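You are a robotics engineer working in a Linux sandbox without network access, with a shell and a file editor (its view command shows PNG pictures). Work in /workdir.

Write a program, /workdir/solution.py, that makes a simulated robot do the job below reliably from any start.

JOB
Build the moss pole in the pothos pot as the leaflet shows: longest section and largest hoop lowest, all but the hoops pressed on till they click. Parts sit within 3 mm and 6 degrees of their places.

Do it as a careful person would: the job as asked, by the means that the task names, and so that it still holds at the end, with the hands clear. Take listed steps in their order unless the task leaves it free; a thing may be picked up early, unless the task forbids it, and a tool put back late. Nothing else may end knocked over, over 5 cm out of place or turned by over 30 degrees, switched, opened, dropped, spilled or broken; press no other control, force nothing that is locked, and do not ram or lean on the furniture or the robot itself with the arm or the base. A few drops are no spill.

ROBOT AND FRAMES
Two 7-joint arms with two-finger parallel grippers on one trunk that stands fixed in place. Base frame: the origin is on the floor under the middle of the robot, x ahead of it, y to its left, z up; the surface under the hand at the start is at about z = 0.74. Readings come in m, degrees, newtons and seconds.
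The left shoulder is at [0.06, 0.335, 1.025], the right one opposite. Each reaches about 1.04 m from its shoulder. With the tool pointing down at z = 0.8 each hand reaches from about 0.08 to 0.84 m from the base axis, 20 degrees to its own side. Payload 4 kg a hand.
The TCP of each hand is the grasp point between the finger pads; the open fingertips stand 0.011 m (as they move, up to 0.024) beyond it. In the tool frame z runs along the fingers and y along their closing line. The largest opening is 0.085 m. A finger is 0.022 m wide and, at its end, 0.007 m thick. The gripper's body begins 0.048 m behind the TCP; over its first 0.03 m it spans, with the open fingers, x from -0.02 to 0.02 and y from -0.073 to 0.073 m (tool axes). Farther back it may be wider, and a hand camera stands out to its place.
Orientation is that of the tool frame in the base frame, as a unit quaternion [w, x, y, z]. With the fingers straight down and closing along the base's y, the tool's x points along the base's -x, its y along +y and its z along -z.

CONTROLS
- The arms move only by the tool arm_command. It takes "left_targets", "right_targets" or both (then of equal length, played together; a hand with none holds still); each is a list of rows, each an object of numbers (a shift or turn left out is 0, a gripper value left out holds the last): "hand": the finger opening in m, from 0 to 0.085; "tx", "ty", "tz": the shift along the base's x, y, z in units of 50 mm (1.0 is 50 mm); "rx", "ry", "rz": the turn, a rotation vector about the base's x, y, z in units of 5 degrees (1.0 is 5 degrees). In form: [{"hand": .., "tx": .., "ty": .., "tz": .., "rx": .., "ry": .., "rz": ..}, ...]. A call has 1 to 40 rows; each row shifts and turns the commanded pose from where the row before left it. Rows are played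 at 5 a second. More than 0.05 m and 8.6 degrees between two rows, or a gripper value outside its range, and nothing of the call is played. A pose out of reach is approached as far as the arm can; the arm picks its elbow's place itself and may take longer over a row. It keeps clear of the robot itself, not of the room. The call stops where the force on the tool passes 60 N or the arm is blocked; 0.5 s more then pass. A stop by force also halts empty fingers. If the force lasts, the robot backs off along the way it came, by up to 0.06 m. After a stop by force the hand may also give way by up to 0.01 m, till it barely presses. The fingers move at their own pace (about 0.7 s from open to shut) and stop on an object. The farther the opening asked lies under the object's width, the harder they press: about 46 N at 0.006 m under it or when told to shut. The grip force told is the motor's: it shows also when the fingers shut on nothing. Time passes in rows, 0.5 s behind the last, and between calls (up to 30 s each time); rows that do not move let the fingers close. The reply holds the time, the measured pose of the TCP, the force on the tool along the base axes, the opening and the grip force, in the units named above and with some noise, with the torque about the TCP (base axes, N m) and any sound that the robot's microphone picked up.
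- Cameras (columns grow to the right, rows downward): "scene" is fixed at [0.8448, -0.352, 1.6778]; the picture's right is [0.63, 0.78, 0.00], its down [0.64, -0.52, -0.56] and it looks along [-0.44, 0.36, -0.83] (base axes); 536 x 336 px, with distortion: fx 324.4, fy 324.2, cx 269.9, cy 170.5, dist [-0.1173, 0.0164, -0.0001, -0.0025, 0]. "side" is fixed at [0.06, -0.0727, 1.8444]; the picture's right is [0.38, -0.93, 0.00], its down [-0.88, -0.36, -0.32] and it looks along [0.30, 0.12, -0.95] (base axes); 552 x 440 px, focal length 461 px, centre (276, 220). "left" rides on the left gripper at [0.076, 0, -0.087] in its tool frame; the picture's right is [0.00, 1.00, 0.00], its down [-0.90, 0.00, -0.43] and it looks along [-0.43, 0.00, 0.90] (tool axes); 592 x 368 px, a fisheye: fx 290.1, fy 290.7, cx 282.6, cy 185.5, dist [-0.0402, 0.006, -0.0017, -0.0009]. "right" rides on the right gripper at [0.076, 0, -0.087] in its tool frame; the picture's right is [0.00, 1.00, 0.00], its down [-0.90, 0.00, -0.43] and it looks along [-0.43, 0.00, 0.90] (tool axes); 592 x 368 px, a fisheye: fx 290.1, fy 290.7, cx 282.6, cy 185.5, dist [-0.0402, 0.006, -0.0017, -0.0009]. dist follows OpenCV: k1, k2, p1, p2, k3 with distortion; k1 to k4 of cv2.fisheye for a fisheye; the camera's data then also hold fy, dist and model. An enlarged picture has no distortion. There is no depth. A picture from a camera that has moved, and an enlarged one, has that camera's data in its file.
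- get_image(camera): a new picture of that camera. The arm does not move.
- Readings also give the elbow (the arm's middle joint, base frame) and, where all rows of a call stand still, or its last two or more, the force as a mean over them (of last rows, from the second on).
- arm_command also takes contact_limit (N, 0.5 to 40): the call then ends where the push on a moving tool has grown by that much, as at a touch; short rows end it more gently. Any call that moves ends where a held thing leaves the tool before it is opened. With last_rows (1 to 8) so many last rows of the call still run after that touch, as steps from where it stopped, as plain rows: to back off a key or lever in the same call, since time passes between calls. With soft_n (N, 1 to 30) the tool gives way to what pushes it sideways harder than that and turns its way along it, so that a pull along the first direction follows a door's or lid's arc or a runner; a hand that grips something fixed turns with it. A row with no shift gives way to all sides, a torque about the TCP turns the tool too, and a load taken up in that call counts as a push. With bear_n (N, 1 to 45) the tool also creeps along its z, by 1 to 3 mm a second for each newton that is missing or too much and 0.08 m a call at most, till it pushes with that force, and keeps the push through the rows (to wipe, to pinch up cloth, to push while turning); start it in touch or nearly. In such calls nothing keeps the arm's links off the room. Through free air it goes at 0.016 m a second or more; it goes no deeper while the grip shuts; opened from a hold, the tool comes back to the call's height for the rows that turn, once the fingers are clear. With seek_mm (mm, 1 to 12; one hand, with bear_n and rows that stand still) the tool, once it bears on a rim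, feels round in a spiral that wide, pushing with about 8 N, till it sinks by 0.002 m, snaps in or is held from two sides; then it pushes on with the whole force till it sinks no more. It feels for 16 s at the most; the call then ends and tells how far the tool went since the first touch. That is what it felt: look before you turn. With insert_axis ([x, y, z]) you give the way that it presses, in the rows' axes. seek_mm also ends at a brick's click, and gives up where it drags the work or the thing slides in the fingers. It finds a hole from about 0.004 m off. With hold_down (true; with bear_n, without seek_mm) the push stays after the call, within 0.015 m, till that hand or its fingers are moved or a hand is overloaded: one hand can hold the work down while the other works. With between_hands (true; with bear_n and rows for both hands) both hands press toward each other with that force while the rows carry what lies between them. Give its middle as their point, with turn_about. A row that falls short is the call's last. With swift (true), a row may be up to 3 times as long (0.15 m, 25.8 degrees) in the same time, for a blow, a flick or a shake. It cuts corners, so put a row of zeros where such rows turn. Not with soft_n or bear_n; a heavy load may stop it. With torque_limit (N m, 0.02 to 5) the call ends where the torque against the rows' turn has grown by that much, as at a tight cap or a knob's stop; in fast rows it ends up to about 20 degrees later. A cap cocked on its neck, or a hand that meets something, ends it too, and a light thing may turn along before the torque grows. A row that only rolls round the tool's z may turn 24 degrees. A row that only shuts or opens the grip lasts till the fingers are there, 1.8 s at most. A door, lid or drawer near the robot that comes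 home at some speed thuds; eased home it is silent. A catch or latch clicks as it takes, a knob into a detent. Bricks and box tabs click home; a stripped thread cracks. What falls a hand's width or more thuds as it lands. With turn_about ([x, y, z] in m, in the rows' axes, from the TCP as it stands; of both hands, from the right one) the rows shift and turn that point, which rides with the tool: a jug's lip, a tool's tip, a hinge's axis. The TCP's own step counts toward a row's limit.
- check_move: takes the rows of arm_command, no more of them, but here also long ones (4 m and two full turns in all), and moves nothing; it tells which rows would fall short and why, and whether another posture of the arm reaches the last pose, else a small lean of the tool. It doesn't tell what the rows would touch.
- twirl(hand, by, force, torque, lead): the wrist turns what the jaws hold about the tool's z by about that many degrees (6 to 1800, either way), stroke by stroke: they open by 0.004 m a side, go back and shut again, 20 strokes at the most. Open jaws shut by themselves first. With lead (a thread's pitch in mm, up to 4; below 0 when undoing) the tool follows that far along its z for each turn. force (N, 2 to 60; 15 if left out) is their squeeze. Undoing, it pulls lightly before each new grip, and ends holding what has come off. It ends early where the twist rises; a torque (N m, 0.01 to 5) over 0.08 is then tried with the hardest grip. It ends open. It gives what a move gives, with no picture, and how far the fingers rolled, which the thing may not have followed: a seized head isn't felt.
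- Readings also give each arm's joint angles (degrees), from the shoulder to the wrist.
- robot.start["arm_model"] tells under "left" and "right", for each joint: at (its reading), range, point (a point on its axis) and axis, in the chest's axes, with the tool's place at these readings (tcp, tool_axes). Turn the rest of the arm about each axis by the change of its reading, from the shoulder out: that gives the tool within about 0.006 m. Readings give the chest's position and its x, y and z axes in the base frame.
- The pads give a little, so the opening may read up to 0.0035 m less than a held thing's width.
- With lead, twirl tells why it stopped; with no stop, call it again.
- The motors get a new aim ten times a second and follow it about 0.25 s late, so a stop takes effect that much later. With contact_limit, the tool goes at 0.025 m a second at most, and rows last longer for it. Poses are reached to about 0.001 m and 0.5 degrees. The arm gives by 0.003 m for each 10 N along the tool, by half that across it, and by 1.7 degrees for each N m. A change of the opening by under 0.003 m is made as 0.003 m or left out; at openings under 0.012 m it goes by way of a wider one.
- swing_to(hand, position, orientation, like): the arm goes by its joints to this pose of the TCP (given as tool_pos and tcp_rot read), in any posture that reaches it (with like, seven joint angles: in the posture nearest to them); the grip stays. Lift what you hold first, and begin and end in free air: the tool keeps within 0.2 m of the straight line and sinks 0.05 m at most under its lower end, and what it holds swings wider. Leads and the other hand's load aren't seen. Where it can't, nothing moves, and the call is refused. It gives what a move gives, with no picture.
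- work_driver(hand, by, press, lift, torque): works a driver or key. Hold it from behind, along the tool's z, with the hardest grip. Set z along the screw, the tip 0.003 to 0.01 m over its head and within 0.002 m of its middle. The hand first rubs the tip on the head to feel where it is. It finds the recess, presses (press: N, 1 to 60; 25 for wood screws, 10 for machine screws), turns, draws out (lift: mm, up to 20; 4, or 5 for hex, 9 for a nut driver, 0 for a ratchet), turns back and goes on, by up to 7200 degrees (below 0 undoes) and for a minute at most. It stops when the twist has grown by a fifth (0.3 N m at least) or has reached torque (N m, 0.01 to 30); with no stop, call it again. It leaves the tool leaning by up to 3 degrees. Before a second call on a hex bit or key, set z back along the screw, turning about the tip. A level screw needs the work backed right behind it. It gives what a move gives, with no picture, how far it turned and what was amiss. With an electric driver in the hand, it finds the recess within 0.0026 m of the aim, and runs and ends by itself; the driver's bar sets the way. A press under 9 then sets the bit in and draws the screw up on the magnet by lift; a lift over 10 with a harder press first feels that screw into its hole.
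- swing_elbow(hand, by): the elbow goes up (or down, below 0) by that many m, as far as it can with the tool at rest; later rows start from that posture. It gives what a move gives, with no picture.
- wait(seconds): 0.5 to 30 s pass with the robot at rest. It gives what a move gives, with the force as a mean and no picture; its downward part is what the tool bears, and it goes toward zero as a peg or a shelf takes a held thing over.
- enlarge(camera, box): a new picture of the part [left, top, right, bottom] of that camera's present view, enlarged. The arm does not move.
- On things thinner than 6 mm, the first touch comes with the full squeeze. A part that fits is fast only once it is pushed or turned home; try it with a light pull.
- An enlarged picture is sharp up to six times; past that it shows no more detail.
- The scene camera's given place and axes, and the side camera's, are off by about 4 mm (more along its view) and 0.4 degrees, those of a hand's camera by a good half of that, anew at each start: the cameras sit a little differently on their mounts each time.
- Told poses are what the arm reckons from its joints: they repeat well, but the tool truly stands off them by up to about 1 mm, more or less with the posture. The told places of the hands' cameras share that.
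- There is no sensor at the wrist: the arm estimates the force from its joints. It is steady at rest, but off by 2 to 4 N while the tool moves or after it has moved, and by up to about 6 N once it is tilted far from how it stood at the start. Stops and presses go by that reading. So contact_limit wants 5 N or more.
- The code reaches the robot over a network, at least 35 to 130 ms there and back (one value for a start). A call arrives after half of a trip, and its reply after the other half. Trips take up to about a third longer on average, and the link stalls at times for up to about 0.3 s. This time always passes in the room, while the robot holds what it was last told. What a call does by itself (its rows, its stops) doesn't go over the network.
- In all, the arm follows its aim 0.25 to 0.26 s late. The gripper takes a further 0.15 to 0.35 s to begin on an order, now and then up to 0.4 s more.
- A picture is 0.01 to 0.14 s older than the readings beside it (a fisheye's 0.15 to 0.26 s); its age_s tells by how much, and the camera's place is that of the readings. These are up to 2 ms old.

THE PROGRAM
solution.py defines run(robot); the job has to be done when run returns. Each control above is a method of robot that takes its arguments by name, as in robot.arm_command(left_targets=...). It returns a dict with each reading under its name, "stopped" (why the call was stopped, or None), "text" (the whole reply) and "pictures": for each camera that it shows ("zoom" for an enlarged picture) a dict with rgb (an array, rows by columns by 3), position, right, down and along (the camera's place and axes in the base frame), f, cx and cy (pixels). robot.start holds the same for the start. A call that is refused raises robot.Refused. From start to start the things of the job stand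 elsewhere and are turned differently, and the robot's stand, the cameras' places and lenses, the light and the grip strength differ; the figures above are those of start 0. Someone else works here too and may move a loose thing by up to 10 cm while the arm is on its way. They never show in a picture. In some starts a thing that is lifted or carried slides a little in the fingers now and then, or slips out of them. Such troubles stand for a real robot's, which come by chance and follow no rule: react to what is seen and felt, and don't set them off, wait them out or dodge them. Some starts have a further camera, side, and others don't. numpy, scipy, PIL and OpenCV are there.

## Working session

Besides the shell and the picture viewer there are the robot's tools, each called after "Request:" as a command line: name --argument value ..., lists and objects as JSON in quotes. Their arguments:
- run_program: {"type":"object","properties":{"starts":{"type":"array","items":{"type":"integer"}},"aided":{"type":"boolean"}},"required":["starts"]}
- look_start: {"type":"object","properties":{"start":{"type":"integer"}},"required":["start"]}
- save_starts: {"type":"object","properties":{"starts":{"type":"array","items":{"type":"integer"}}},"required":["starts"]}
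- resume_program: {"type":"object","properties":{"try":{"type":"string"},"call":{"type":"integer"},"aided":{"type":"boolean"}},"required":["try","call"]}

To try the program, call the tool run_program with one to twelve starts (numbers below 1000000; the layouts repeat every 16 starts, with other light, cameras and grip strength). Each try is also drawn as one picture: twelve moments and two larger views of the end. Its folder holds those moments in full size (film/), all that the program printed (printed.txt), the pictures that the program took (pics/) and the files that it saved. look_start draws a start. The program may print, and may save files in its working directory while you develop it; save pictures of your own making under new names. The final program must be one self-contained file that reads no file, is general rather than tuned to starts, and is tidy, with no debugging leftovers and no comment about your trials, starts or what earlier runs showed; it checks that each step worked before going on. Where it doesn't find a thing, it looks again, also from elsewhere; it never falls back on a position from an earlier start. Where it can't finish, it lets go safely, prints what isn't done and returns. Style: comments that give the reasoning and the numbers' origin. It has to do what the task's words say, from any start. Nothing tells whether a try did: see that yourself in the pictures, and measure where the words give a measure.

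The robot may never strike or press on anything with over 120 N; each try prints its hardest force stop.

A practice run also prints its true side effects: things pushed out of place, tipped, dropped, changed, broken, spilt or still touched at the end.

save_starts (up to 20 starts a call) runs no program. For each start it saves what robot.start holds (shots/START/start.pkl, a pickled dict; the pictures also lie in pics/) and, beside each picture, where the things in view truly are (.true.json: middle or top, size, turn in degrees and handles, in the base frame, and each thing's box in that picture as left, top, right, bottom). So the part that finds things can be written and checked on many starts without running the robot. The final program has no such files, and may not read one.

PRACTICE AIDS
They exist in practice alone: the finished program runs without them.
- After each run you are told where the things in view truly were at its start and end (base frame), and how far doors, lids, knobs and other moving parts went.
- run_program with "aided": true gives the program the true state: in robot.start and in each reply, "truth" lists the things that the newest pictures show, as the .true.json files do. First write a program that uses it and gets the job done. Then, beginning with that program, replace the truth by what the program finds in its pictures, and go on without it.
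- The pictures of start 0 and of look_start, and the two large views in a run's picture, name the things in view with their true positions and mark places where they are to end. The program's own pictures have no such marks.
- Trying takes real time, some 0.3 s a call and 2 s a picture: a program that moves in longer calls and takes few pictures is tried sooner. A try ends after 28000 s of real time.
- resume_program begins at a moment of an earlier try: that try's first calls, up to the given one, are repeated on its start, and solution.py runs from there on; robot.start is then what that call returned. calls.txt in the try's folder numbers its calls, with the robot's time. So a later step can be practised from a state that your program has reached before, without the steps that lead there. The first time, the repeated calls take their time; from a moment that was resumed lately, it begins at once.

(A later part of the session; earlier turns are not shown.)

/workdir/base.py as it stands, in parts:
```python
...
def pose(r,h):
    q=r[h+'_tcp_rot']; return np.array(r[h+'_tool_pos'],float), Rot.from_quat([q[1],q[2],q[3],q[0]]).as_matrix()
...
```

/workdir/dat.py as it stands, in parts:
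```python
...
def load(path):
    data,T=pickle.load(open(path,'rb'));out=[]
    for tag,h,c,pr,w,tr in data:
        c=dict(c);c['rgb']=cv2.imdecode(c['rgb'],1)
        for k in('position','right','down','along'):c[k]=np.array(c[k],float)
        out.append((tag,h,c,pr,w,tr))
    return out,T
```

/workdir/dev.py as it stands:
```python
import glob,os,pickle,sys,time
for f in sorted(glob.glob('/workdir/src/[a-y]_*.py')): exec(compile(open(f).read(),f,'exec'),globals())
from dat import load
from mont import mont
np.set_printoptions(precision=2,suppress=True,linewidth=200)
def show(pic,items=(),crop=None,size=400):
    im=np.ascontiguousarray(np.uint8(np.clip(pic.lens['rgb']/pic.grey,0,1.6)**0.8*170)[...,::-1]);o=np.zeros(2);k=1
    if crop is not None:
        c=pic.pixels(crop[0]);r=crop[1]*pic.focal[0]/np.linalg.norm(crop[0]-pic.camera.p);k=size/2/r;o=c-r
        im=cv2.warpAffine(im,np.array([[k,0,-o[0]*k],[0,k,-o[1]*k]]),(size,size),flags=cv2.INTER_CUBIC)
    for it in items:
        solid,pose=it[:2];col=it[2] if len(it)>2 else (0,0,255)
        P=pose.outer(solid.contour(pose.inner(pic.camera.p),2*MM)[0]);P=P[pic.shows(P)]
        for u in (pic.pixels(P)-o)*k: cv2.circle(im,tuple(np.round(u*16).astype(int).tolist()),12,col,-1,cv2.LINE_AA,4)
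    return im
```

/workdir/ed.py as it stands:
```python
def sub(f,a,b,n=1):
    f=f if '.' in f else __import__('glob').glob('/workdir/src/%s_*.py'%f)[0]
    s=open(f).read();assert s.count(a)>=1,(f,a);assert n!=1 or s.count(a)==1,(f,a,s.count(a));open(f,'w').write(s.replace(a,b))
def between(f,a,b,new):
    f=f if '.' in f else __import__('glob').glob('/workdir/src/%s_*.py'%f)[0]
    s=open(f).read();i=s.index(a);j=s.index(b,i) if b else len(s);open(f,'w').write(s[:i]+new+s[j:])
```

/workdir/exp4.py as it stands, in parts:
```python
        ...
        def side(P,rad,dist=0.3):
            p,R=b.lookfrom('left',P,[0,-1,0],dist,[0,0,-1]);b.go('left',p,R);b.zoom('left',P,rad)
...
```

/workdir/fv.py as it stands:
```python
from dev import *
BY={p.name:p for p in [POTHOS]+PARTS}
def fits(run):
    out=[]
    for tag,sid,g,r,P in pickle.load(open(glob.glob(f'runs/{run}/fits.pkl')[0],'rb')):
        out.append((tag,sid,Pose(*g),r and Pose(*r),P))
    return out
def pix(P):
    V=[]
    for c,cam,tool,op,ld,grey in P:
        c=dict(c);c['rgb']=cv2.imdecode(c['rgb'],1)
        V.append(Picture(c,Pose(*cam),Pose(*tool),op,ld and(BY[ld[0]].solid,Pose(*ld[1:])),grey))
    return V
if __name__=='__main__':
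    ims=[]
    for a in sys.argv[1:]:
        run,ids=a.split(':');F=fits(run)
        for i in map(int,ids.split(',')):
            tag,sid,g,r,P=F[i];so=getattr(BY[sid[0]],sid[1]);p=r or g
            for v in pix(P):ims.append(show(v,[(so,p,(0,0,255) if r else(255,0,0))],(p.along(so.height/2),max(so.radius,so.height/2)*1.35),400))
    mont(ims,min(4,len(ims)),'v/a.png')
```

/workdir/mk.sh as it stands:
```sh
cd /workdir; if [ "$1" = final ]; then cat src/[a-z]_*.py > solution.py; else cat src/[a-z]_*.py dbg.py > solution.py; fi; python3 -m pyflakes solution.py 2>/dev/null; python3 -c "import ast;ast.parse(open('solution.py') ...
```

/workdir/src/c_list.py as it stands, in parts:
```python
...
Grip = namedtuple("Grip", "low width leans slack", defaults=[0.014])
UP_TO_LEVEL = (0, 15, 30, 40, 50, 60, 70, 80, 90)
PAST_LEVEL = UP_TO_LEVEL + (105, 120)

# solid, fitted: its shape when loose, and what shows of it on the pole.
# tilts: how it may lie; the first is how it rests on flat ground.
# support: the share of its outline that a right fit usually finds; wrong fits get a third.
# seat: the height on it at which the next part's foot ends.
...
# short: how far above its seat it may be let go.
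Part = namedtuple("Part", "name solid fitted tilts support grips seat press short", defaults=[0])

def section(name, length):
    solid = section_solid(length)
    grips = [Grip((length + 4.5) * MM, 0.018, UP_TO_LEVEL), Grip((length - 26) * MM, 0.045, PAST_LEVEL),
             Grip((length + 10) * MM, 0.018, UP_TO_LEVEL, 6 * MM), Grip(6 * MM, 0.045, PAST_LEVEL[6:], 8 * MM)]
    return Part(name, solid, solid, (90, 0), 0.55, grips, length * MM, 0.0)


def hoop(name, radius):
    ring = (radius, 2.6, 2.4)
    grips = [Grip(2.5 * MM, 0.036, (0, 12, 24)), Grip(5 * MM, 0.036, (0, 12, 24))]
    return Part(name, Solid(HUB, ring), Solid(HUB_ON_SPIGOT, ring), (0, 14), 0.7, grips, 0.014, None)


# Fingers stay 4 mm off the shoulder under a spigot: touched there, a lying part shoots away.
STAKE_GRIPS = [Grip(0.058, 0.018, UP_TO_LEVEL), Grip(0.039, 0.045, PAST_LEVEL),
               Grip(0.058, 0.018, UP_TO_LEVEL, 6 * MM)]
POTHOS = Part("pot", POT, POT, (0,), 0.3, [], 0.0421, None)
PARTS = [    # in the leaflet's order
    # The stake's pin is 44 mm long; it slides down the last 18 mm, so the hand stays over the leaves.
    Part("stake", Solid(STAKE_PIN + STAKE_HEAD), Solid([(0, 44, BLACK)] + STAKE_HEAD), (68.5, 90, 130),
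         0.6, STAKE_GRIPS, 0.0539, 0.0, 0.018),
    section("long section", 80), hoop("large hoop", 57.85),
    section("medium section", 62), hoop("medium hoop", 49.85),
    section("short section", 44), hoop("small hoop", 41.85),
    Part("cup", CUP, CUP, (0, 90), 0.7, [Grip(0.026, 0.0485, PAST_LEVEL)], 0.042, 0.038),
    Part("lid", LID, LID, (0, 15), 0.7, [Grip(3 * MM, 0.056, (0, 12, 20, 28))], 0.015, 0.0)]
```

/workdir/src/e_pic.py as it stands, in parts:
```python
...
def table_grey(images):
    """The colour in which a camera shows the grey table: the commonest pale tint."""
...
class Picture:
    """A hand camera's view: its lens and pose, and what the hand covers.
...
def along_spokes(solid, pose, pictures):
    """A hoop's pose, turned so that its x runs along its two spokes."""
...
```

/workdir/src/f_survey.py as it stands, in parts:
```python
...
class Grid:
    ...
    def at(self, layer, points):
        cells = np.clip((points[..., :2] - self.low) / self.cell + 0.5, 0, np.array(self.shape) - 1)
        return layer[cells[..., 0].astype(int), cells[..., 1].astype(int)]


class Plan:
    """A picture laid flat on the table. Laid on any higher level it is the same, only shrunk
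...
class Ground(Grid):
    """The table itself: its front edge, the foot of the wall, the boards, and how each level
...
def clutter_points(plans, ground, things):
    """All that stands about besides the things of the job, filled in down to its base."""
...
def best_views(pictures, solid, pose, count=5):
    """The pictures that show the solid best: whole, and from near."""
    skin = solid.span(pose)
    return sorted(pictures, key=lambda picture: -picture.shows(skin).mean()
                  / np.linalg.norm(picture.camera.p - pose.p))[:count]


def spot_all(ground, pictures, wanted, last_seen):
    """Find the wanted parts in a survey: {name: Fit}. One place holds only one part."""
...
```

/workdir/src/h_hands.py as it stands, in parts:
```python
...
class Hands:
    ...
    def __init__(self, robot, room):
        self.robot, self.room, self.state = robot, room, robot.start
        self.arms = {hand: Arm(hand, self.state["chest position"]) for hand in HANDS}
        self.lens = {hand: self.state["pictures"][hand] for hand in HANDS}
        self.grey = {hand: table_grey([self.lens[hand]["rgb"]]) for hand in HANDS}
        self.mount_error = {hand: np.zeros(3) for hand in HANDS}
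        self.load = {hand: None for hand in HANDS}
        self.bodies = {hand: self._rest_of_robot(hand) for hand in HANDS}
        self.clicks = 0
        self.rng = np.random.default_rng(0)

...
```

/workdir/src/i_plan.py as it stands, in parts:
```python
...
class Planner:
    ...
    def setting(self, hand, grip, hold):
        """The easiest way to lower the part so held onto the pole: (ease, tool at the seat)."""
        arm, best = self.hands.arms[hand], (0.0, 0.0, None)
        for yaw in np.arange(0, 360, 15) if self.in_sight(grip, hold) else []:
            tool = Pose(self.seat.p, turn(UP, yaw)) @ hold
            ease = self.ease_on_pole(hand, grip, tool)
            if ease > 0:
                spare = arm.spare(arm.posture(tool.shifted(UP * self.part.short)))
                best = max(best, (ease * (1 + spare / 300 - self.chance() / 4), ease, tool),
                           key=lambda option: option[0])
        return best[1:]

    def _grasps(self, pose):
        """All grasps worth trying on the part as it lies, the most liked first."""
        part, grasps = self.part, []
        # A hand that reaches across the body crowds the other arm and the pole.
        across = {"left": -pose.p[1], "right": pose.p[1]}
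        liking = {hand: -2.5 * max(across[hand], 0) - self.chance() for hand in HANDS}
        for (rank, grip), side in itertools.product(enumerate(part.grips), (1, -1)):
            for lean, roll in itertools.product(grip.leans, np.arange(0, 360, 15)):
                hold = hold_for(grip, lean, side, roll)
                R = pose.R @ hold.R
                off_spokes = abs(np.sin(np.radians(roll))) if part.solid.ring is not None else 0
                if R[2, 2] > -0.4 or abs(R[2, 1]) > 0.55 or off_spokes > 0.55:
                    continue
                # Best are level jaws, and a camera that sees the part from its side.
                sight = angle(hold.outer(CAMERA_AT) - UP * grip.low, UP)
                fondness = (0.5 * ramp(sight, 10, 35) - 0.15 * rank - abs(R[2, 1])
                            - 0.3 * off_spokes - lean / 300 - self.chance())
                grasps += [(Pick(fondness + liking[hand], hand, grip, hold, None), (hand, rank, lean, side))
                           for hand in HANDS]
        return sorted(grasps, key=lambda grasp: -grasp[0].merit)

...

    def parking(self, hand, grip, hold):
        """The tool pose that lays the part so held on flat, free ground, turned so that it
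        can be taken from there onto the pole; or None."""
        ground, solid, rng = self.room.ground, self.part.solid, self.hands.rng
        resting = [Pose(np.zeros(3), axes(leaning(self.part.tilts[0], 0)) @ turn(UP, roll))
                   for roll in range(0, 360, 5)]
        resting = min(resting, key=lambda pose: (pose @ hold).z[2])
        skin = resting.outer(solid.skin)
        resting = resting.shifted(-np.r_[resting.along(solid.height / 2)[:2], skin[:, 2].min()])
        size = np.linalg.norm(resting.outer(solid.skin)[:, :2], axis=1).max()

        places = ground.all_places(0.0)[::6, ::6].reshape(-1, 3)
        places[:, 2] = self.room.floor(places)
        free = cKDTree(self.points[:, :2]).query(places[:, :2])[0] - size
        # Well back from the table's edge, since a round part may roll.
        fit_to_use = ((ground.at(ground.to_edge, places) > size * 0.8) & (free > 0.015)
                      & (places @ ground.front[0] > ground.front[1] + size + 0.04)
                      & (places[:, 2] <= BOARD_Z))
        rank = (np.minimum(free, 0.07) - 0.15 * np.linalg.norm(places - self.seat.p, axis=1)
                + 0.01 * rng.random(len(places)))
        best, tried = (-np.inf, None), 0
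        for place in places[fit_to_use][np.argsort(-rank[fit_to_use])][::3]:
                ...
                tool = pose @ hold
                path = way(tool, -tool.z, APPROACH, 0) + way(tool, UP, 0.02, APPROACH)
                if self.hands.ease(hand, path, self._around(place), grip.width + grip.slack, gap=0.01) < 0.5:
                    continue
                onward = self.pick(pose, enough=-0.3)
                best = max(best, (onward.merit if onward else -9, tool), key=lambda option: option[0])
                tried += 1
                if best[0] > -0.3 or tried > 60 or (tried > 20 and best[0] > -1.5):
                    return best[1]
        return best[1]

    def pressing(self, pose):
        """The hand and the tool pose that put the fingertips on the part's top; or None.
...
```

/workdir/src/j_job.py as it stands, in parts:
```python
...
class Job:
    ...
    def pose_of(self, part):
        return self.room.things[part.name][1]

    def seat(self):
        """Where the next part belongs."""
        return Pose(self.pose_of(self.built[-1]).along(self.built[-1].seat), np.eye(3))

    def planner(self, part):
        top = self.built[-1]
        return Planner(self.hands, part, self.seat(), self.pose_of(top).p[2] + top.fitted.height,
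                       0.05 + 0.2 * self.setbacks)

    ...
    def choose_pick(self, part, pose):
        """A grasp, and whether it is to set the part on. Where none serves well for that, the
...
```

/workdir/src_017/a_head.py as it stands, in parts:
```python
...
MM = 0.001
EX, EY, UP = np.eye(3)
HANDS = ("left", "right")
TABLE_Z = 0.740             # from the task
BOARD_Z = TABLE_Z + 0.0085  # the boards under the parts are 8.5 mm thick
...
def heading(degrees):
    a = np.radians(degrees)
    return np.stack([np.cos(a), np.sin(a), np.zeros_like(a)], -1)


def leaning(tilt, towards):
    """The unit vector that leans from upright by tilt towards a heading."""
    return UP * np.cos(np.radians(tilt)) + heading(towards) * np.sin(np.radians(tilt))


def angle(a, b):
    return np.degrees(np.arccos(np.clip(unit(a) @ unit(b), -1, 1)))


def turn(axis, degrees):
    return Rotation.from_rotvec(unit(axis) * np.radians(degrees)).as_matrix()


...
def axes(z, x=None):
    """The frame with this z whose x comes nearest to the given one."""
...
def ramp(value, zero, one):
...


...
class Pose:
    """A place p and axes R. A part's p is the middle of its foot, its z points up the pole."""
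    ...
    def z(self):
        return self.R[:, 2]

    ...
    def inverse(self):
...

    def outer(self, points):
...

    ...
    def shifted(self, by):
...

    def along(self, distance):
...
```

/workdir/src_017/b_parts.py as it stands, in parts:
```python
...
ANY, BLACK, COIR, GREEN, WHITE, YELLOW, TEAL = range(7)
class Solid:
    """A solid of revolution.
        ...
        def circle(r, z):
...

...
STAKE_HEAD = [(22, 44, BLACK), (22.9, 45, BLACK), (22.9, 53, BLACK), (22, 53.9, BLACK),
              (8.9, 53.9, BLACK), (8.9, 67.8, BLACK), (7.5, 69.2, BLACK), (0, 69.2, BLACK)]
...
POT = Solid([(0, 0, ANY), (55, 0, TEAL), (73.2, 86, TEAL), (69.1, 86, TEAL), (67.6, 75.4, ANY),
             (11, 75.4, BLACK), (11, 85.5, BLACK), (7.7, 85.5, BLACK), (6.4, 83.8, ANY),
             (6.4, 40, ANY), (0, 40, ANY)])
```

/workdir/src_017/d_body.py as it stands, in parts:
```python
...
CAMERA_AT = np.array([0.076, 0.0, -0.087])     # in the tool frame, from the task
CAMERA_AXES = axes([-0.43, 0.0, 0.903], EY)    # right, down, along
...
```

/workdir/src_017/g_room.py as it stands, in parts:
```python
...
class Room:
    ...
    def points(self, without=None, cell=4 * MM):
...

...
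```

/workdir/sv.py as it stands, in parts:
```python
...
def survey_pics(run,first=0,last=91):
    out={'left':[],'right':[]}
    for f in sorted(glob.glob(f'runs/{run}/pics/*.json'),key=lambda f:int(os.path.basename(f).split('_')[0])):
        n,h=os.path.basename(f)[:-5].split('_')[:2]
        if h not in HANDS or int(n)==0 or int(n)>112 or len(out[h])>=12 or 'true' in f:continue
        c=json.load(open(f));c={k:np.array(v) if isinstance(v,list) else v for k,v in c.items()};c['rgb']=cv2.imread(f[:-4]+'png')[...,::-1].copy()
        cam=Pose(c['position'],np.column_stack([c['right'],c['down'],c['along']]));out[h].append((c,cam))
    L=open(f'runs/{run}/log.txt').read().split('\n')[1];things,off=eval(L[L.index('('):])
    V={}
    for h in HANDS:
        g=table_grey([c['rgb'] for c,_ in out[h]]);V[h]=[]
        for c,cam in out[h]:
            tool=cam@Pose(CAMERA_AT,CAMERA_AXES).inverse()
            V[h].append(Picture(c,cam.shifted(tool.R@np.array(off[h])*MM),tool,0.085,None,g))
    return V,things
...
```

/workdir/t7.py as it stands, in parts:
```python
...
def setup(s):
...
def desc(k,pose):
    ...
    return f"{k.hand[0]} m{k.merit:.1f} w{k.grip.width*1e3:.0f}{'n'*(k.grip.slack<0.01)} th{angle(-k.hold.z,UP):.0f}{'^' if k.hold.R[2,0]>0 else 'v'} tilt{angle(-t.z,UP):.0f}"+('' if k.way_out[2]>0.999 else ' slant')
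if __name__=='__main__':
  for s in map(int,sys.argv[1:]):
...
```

View /workdir/v/a.png

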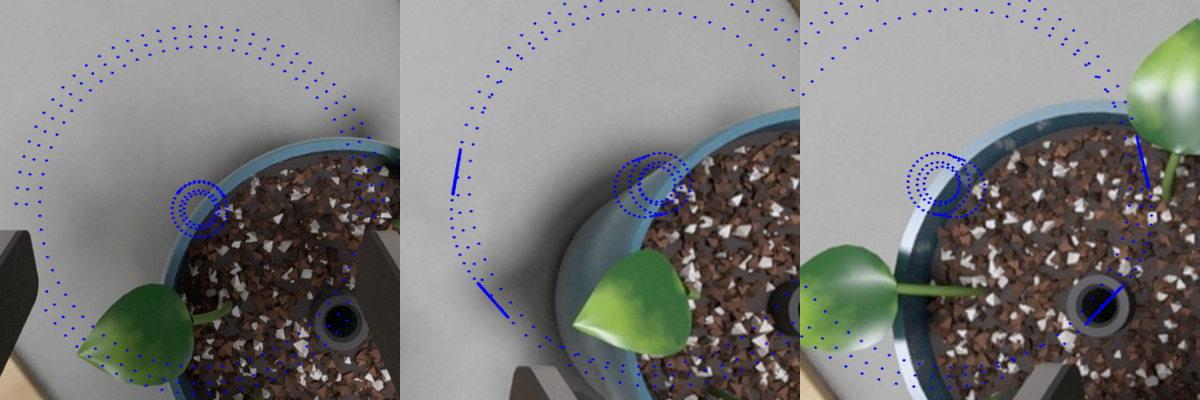

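```bash
cd /workdir; cat > t15.py <<'E'
# rebuild the room of a later survey in a run: t15.py run first last -> v/roomRUN.pkl
from fv import *
import json
def survey_between(run,first,last):
    out={'left':[],'right':[]}
    for f in sorted(glob.glob(f'runs/{run}/pics/*.json'),key=lambda f:int(os.path.basename(f).split('_')[0])):
        n,h=os.path.basename(f)[:-5].split('_')[:2]
        if h not in HANDS or not first<int(n)<=last or 'true' in f:continue
        c=json.load(open(f));c={k:np.array(v) if isinstance(v,list) else v for k,v in c.items()};c['rgb']=cv2.imread(f[:-4]+'png')[...,::-1].copy()
        out[h].append((c,Pose(c['position'],np.column_stack([c['right'],c['down'],c['along']]))))
    L=open(f'runs/{run}/log.txt').read().split('\n')[1];things,off=eval(L[L.index('('):])
    V={}
    for h in HANDS:
        g=table_grey([c['rgb'] for c,_ in out[h]]);V[h]=[]
        for c,cam in out[h]:
            tool=cam@Pose(CAMERA_AT,CAMERA_AXES).inverse()
            V[h].append(Picture(c,cam.shifted(tool.R@np.array(off[h])*MM),tool,0.085,None,g))
    return V
if __name__=='__main__':
    run,a,b,name=sys.argv[1],int(sys.argv[2]),int(sys.argv[3]),sys.argv[4]
    V=survey_between(run,a,b);print({h:len(v) for h,v in V.items()})
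    PL={h:[Plan(p) for p in V[h]] for h in HANDS};G=Ground(PL['left']+PL['right'])
    found=spot_all(G,V['left']+V['right'],[POTHOS]+PARTS,{});G.colours=None
    poses={}
    for p in [POTHOS]+PARTS:
        q=found[p.name].pose
        if p.solid.ring is not None:q=along_spokes(p.solid,q,best_views(V['left']+V['right'],p.solid,q))
        poses[p.name]=(q.p,q.R);print(p.name,q.p,q.z)
    things={p.name:(p.solid,found[p.name].pose) for p in [POTHOS]+PARTS}
    pickle.dump((G.__dict__,poses,clutter_points(PL,G,things)),open(f'v/room{name}.pkl','wb'))
E
python3 t15.py 023_start17 118 200 17; ls v/room*; ls shots
cat > top.py <<'E'
from t7 import *
def topview(room,centre,r=0.22,size=700,extra=()):
    im=np.full((size,size,3),255,np.uint8);P=room.points();P=P[np.argsort(P[:,2])]
    def px(p):return (int(size/2-(p[1]-centre[1])/r*size/2),int(size/2-(p[0]-centre[0])/r*size/2))
    for p in P:
        c=cv2.applyColorMap(np.uint8([[np.clip((p[2]-0.74)/0.17*255,0,255)]]),cv2.COLORMAP_JET)[0,0].tolist();cv2.circle(im,px(p),3,c,-1)
    for p in extra:cv2.circle(im,px(p),2,(0,0,0),-1)
    return im
if __name__=='__main__':
    room,poses,cl=None,None,None
    room,H=setup(int(sys.argv[1]));cv2.imwrite('v/a.png',topview(room,room.things[sys.argv[2]][1].p))
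E
mkdir -p shots/17; cp shots/1/start.pkl shots/17/ ; python3 top.py 17 stake
```

```text
{'left': 4, 'right': 12}
pot [0.51 0.09 0.74] [-0.  0.  1.]
stake [0.38 0.19 0.79] [ 0.71 -0.1  -0.7 ]
long section [0.56 0.51 0.77] [ 0.71  0.7  -0.01]
large hoop [ 0.6  -0.15  0.75] [-0.01  0.01  1.  ]
medium section [0.48 0.5  0.77] [ 0.8  -0.59 -0.02]
medium hoop [ 0.56 -0.32  0.75] [-0.01  0.    1.  ]
short section [0.4  0.47 0.77] [ 0.76 -0.65 -0.02]
small hoop [ 0.39 -0.15  0.75] [-0.01  0.01  1.  ]
cup [ 0.43 -0.26  0.75] [-0.01  0.01  1.  ]
lid [ 0.35 -0.36  0.75] [-0.16 -0.09  0.98]
v/room0.pkl
v/room1.pkl
v/room10.pkl
v/room11.pkl
v/room12.pkl
v/room13.pkl
v/room15.pkl
v/room17.pkl
v/room2.pkl
v/room3.pkl
v/room4.pkl
v/room5.pkl
v/room6.pkl
v/room8.pkl
v/room9.pkl
0
1
10
11
12
13
14
15
2
3
4
5
6
7
8
9
```

View /workdir/v/a.png

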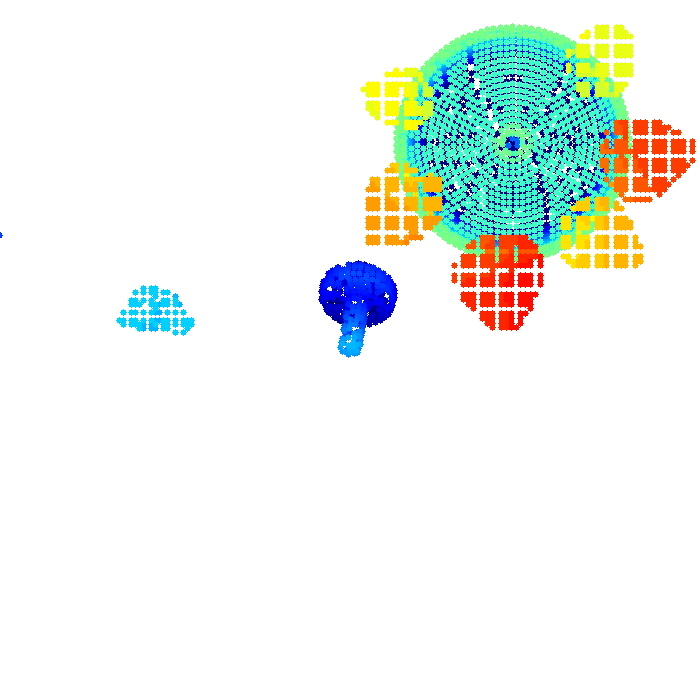

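```bash
cd /workdir; cat > t16.py <<'E'
# offline: parts moved at random by up to 10 cm; is there a chain of grasps onto the pole?
from t7 import *
def drop(room,solid,R,xy):
    skin=solid.skin@R.T;mid=R[:,2]*solid.height/2
    p=np.r_[xy-mid[:2],0.];P=skin+p
    fl=np.where(room.ground.at(ndimage.binary_erosion(room.ground.near_board),P),BOARD_Z,TABLE_Z)
    return Pose(p+UP*(fl-P[:,2]).max(),R)
def chain(job,part,pose,depth=0):
    room=job.room;room.things[part.name]=(part.solid,pose)
    try:k,direct=job.choose_pick(part,pose)
    except Setback:return 'FAIL nograsp'
    if direct:return desc(k,pose)
    if depth==3:return 'FAIL loop'
    t=job.planner(part).parking(k.hand,k.grip,k.hold)
    if t is None:return 'STAGE '+desc(k,pose)+' FAIL nopark'
    return 'STAGE '+desc(k,pose)+' -> '+chain(job,part,t@k.hold.inverse(),depth+1)
def mkjob(s,idx,shift=None):
    room,H=setup(s);job=Job.__new__(Job);job.room,job.hands,job.built,job.setbacks=room,H,[POTHOS],1
    for p in PARTS[:idx]:room.things[p.name]=(p.fitted,job.seat());job.built.append(p)
    return job
def cases(s,reps):
    rng=np.random.default_rng(s)
    for idx,part in enumerate(PARTS):
        for rep in range(reps*(3 if idx==0 else 1)):
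            job=mkjob(s,idx);room=job.room;pose=room.things[part.name][1];tree=cKDTree(room.points(without=part.name))
            for _ in range(200):
                xy=pose.along(part.solid.height/2)[:2]+heading(rng.uniform(0,360))[:2]*rng.uniform(0.05,0.1)
                tilt=(68.5,90,133)[rep%3] if idx==0 else 90 if abs(pose.z[2])<0.5 else 0
                yaw=np.degrees(np.arctan2(pose.z[1],pose.z[0]))+rng.uniform(-40,40)
                q=drop(room,part.solid,axes(leaning(tilt,yaw),heading(yaw+90)),xy);sk=q.outer(part.solid.skin)
                if tree.query(sk)[0].min()>0.008 and room.ground.at(room.ground.table,sk).all():break
            else:continue
            yield idx,rep,job,part,q
if __name__=='__main__':
    for s in map(int,sys.argv[2:]):
        for idx,rep,job,part,q in cases(s,int(sys.argv[1])):
            t0=time.time();r=chain(job,part,q)
            print(s,idx,rep,part.name,np.round(q.p,3),'tilt%.0f'%angle(q.z,UP),'pot%.3f'%np.linalg.norm((q.along(part.solid.height/2)-job.pose_of(POTHOS).p)[:2]),r,'%.0fs'%(time.time()-t0),flush=True)
E
(OMP_NUM_THREADS=1 timeout 560 python3 t16.py 2 0 1 2 3 4 5 6 > v/a16.txt 2>&1 &  OMP_NUM_THREADS=1 timeout 560 python3 t16.py 2 8 9 10 11 12 13 15 > v/b16.txt 2>&1; wait); cat v/a16.txt v/b16.txt | wc -l; grep -h FAIL v/a16.txt v/b16.txt; tail -2 v/a16.txt
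```

```text
308
1 0 4 stake [0.42 0.21 0.76] tilt90 pot0.139 FAIL nograsp 11s
1 0 5 stake [0.36 0.14 0.79] tilt133 pot0.141 FAIL nograsp 8s
1 1 1 long section [0.65 0.52 0.76] tilt90 pot0.514 FAIL nograsp 5s
6 3 0 medium section [0.65 0.58 0.77] tilt90 pot0.527 FAIL nograsp 3s
8 0 5 stake [0.38 0.25 0.8 ] tilt133 pot0.401 FAIL nograsp 4s
9 0 5 stake [0.62 0.2  0.79] tilt133 pot0.151 FAIL nograsp 6s
10 0 2 stake [0.44 0.28 0.8 ] tilt133 pot0.233 FAIL nograsp 11s
10 0 5 stake [0.28 0.29 0.79] tilt133 pot0.321 FAIL nograsp 4s
11 0 2 stake [0.5 0.1 0.8] tilt133 pot0.155 FAIL nograsp 11s
12 0 5 stake [0.38 0.56 0.79] tilt133 pot0.575 FAIL nograsp 2s
6 8 0 lid [ 0.4  -0.3   0.75] tilt0 pot0.428 r m-0.0 w56 th28v tilt28 1s
6 8 1 lid [ 0.51 -0.32  0.75] tilt0 pot0.441 r m-0.0 w56 th28v tilt28 1s
```

```bash
cd /workdir; python3 - <<'E'
from ed import *
sub('c','''# tilts: how it may lie; the first is how it rests on flat ground.
''','''# tilts: how it may lie, also across a board's edge; rests: how it may be laid on flat ground.
''')
sub('c','"name solid fitted tilts support grips seat press short"','"name solid fitted tilts rests support grips seat press short"')
sub('c','(90, 0), 0.55, grips','(90, 0), (90,), 0.55, grips')
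sub('c','''(0, 14), 0.7, grips, 0.014, None)''','''(0, 14), (0,), 0.7, grips,
                0.014, None)''')
sub('c','''STAKE_GRIPS = [Grip(0.058, 0.018, UP_TO_LEVEL), Grip(0.039, 0.045, PAST_LEVEL),
               Grip(0.058, 0.018, UP_TO_LEVEL, 6 * MM)]
POTHOS = Part("pot", POT, POT, (0,), 0.3, [], 0.0421, None)''','''STAKE_GRIPS = [Grip(0.058, 0.018, UP_TO_LEVEL), Grip(0.039, 0.045, PAST_LEVEL + FROM_THE_FOOT[:2]),
               Grip(0.058, 0.018, UP_TO_LEVEL, 6 * MM), Grip(7 * MM, 0.012, PAST_LEVEL[-3:] + FROM_THE_FOOT)]
STAKE_TILTS = (68.5, 90, 133)    # on its pin, on its collar's rim, on its spigot
POTHOS = Part("pot", POT, POT, (0,), (), 0.3, [], 0.0421, None)''')
sub('c','''PAST_LEVEL = UP_TO_LEVEL + (105, 120)
''','''PAST_LEVEL = UP_TO_LEVEL + (105, 120)
FROM_THE_FOOT = (135, 150, 165, 180)
''')
sub('c','''Solid([(0, 44, BLACK)] + STAKE_HEAD), (68.5, 90, 130),
         0.6,''','''Solid([(0, 44, BLACK)] + STAKE_HEAD), STAKE_TILTS,
         STAKE_TILTS, 0.6,''')
sub('c','(0, 90), 0.7, [Grip(0.026','(0, 90), (0,), 0.7, [Grip(0.026')
sub('c','(0, 15), 0.7, [Grip(3','(0, 15), (0,), 0.7, [Grip(3')
between('i','    def parking(self','        resting = min(resting','''    def parking(self, hand, grip, hold):
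        """The tool pose that lays the part so held on flat, free ground, turned so that it
        can be taken from there onto the pole; or None."""
        best = (-np.inf, None)
        for tilt in self.part.rests:
            if best[0] < -1.5:
                best = max(best, self._parking_at(tilt, hand, grip, hold), key=lambda option: option[0])
        return best[1]

    def _parking_at(self, tilt, hand, grip, hold):
        """For one way of lying: the merit of the grasp that would follow, and the tool pose."""
        ground, solid, rng = self.room.ground, self.part.solid, self.hands.rng
        resting = [Pose(np.zeros(3), axes(leaning(tilt, 0)) @ turn(UP, roll)) for roll in range(0, 360, 5)]
''')
sub('i','''                    return best[1]
        return best[1]

    def pressing''','''                    return best
        return best

    def pressing''')
E
sed -i 's/            yield idx,rep,job,part,q/            room.surveyed=max(room.surveyed,np.hypot(*q.p[:2])+0.1)\n            yield idx,rep,job,part,q/' t16.py
cat > t17.py <<'E'
from t16 import *
job=mkjob(17,0);print(chain(job,PARTS[0],job.pose_of(PARTS[0])))
for s,i,r in [(1,0,4),(1,0,5),(1,1,1),(6,3,0),(8,0,5),(9,0,5),(10,0,2),(10,0,5),(11,0,2),(12,0,5)]:
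    for idx,rep,job,part,q in cases(s,2):
        if (idx,rep)==(i,r):t0=time.time();print(s,i,r,chain(job,part,q),'%.0fs'%(time.time()-t0),flush=True);break
E
python3 t17.py
```

```text
STAGE r m-1.2 w12 th150^ tilt16 -> l m0.0 w18 th60v tilt30
1 0 4 STAGE r m-1.9 w12 th135v tilt47 -> r m0.2 w18 th40v tilt50 slant 29s
1 0 5 STAGE r m-1.1 w12 th165v tilt32 slant -> STAGE l m-0.6 w12 th120^ tilt13 -> l m0.1 w18 th30v tilt60 38s
1 1 1 STAGE l m-0.2 w45 th120^ tilt30 -> l m-0.1 w45 th80^ tilt10 3s
6 3 0 l m-0.5 w45 th90v tilt15 1s
8 0 5 STAGE l m-0.7 w12 th165v tilt32 -> STAGE l m-0.3 w45 th135^ tilt2 -> l m0.1 w18 th30v tilt39 58s
9 0 5 STAGE l m-0.8 w12 th120^ tilt18 -> l m0.0 w18 th70v tilt20 11s
10 0 2 STAGE l m-0.6 w12 th105v tilt28 -> l m0.1 w18 th70v tilt20 20s
10 0 5 STAGE l m-0.8 w12 th90^ tilt45 -> l m0.1 w18 th70v tilt20 15s
11 0 2 STAGE l m-0.7 w12 th165v tilt32 -> STAGE l m-0.7 w12 th150v tilt17 -> STAGE r m-0.5 w12 th105^ tilt28 -> l m0.0 w18 th60v tilt30 152s
12 0 5 STAGE l m-0.6 w12 th90^ tilt43 -> l m0.1 w18 th30v tilt60 slant 21s
```

```bash
cd /workdir; python3 - <<'E'
from ed import *
sub('i','''                # Best are level jaws, and a camera that sees the part from its side.
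''','''                # Best are level jaws, and a camera that sees the part from its side. Held from
                # its foot, a part cannot be laid down the right way up.
''')
sub('i','''                            - 0.3 * off_spokes - lean / 300 - self.chance())''','''                            - 0.3 * off_spokes - lean / 300 - ramp(lean, 120, 170) - self.chance())''')
E
sh mk.sh; grep -H "SETBACK" runs/01[5-9]*/log.txt runs/023*/log.txt | grep -v "no room to grasp the stake" | cut -c6-140; grep -H "left the tool" runs/*/log.txt | cut -c1-160 | tail -20
```

```text
016_start0/log.txt: 855.6 #637 SETBACK swing refused: it found no way there; nothing moved
016_start0/log.txt:1147.3 #848 SETBACK no clear way for the left arm
016_start0/log.txt:1176.7 #862 SETBACK no clear way for the left arm
016_start0/log.txt:1205.5 #876 SETBACK no clear way for the left arm
016_start0/log.txt:1234.2 #890 SETBACK no clear way for the left arm
016_start0/log.txt:1263.3 #904 SETBACK no clear way for the left arm
016_start0/log.txt:1292.5 #918 SETBACK no clear way for the left arm
016_start0/log.txt:1321.6 #932 SETBACK no clear way for the left arm
017_start2/log.txt: 242.5 #141 SETBACK the pot is not where it should be
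017_start2/log.txt: 365.9 #229 SETBACK the pot is not where it should be
017_start2/log.txt: 520.3 #343 SETBACK the stake caught on the pole's top
017_start2/log.txt: 539.1 #361 SETBACK no clear way for the left arm
017_start2/log.txt: 682.5 #469 SETBACK the stake is not where it should be
017_start2/log.txt: 805.7 #555 SETBACK the stake is not where it should be
017_start2/log.txt: 928.9 #641 SETBACK the stake is not where it should be
017_start2/log.txt:1059.0 #730 SETBACK the stake is not where it should be
017_start2/log.txt:1184.5 #818 SETBACK the stake is not where it should be
017_start2/log.txt:1305.1 #908 SETBACK the stake is not where it should be
017_start2/log.txt:1429.7 #996 SETBACK the stake is not where it should be
017_start2/log.txt:1501.9 #1052 SETBACK the left arm was stopped (left hand): the held thing left the tool; the commanded pose is now t
017_start2/log.txt:2217.6 #1558 SETBACK the medium hoop is not where it should be
017_start2/log.txt:2330.4 #1643 SETBACK the medium hoop is not where it should be
017_start3/log.txt: 306.1 #208 SETBACK the long section is not where it should be
017_start3/log.txt: 720.8 #504 SETBACK lifting the medium section was stopped
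017_start3/log.txt:1345.4 #969 SETBACK the cup is no longer where it was
017_start4/log.txt: 924.6 #638 SETBACK lifting the medium hoop was stopped
017_start4/log.txt:1109.3 #788 SETBACK the medium hoop caught on the pole's top
017_start5/log.txt: 377.9 #266 SETBACK the stake is not where it should be
017_start5/log.txt: 491.5 #354 SETBACK the stake is not where it should be
017_start5/log.txt: 617.8 #444 SETBACK the stake is not where it should be
017_start5/log.txt: 742.9 #532 SETBACK the stake is not where it should be
017_start5/log.txt: 863.9 #622 SETBACK the stake is not where it should be
017_start5/log.txt: 986.8 #712 SETBACK the stake is not where it should be
017_start5/log.txt:1105.5 #800 SETBACK the stake is not where it should be
017_start5/log.txt:1223.1 #890 SETBACK the stake is not where it should be
017_start5/log.txt:1345.1 #980 SETBACK the stake is not where it should be
017_start7/log.txt: 247.8 #158 SETBACK the stake caught on the pole's top
017_start7/log.txt: 392.6 #278 SETBACK the pot is not where it should be
017_start7/log.txt: 546.5 #377 SETBACK the stake is not where it should be
017_start7/log.txt:1074.9 #734 SETBACK the medium section caught on the pole's top
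017_start7/log.txt:1380.1 #963 SETBACK the short section caught on the pole's top
017_start7/log.txt:1504.6 #1067 SETBACK the fingers did not get round the small hoop
017_start8/log.txt: 232.2 #147 SETBACK no clear way for the left arm
017_start8/log.txt: 257.3 #164 SETBACK no clear way for the left arm
017_start8/log.txt: 427.1 #284 SETBACK the stake is not where it should be
017_start8/log.txt: 547.5 #372 SETBACK the stake is not where it should be
017_start8/log.txt: 620.8 #431 SETBACK the left arm was stopped (left hand): the held thing left the tool; the commanded pose is now th
017_start8/log.txt: 758.6 #534 SETBACK no clear way for the left arm
017_start8/log.txt: 782.4 #544 SETBACK the stake is not where it should be
017_start8/log.txt: 918.3 #646 SETBACK the stake is not where it should be
017_start8/log.txt:1173.7 #836 SETBACK the large hoop is no longer where it was
019_start1/log.txt: 183.9 #131 SETBACK the fingers did not get round the stake
019_start1/log.txt: 475.0 #364 SETBACK the left hand was stopped
019_start1/log.txt: 499.7 #387 SETBACK the left hand was stopped
019_start1/log.txt: 524.0 #410 SETBACK the left hand was stopped
019_start11/log.txt: 783.7 #561 SETBACK no clear way for the left arm
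019_start11/log.txt:1014.7 #723 SETBACK the cup is no longer where it was
019_start12/log.txt: 560.6 #378 SETBACK the medium section is not where it should be
019_start5/log.txt: 718.6 #522 SETBACK the short section is not where it should be
023_start13/log.txt: 178.2 #118 SETBACK the pot is not where it should be
023_start17/log.txt: 175.5 #116 SETBACK the stake is no longer where it was
023_start20/log.txt: 723.0 #444 SETBACK the medium section is not where it should be
runs/017_start2/log.txt:1501.9 #1052   ! swing_to ft hand): the held thing left the tool thud [('left', [-1.7, 0.2, -0.7], 0.0)]
runs/017_start2/log.txt:1501.9 #1052 SETBACK the left arm was stopped (left hand): the held thing left the tool; the commanded pose is now the measured one
runs/017_start3/log.txt: 720.8 #504   ! arm_command row 8 (left hand): the held thing left the tool None [('left', [-0.3, 1.4, -0.7], 0.0)]
runs/017_start3/log.txt:1552.5 #1140   ! arm_command row 4 (right hand): the held thing left the tool None [('right', [0.4, 1.2, -2.4], 0.038)]
runs/017_start4/log.txt: 924.6 #638   ! arm_command row 7 (right hand): the held thing left the tool None [('right', [-1.6, -1.3, 0.7], 0.0)]
runs/017_start4/log.txt:1613.3 #1156   ! arm_command row 4 (right hand): the held thing left the tool None [('right', [-1.4, -0.4, 0.0], 0.0351)]
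runs/017_start7/log.txt:1851.7 #1310   ! arm_command row 4 (left hand): the held thing left the tool None [('left', [1.0, 0.1, -1.4], 0.0384)]
runs/017_start8/log.txt: 620.8 #431   ! swing_to ft hand): the held thing left the tool thud [('left', [1.0, -2.4, -2.4], 0.0)]
runs/017_start8/log.txt: 620.8 #431 SETBACK the left arm was stopped (left hand): the held thing left the tool; the commanded pose is now the measured one
runs/019_start11/log.txt:1229.0 #896   ! arm_command row 4 (right hand): the held thing left the tool None [('right', [-1.1, 3.1, 0.0], 0.0339)]
runs/019_start9/log.txt:1279.4 #848   ! arm_command row 4 (left hand): the held thing left the tool None [('left', [-1.0, 0.6, 0.0], 0.0384)]
runs/023_start23/log.txt:1111.4 #766   ! arm_command row 4 (left hand): the held thing left the tool None [('left', [0.4, -2.0, -2.4], 0.0383)]
```

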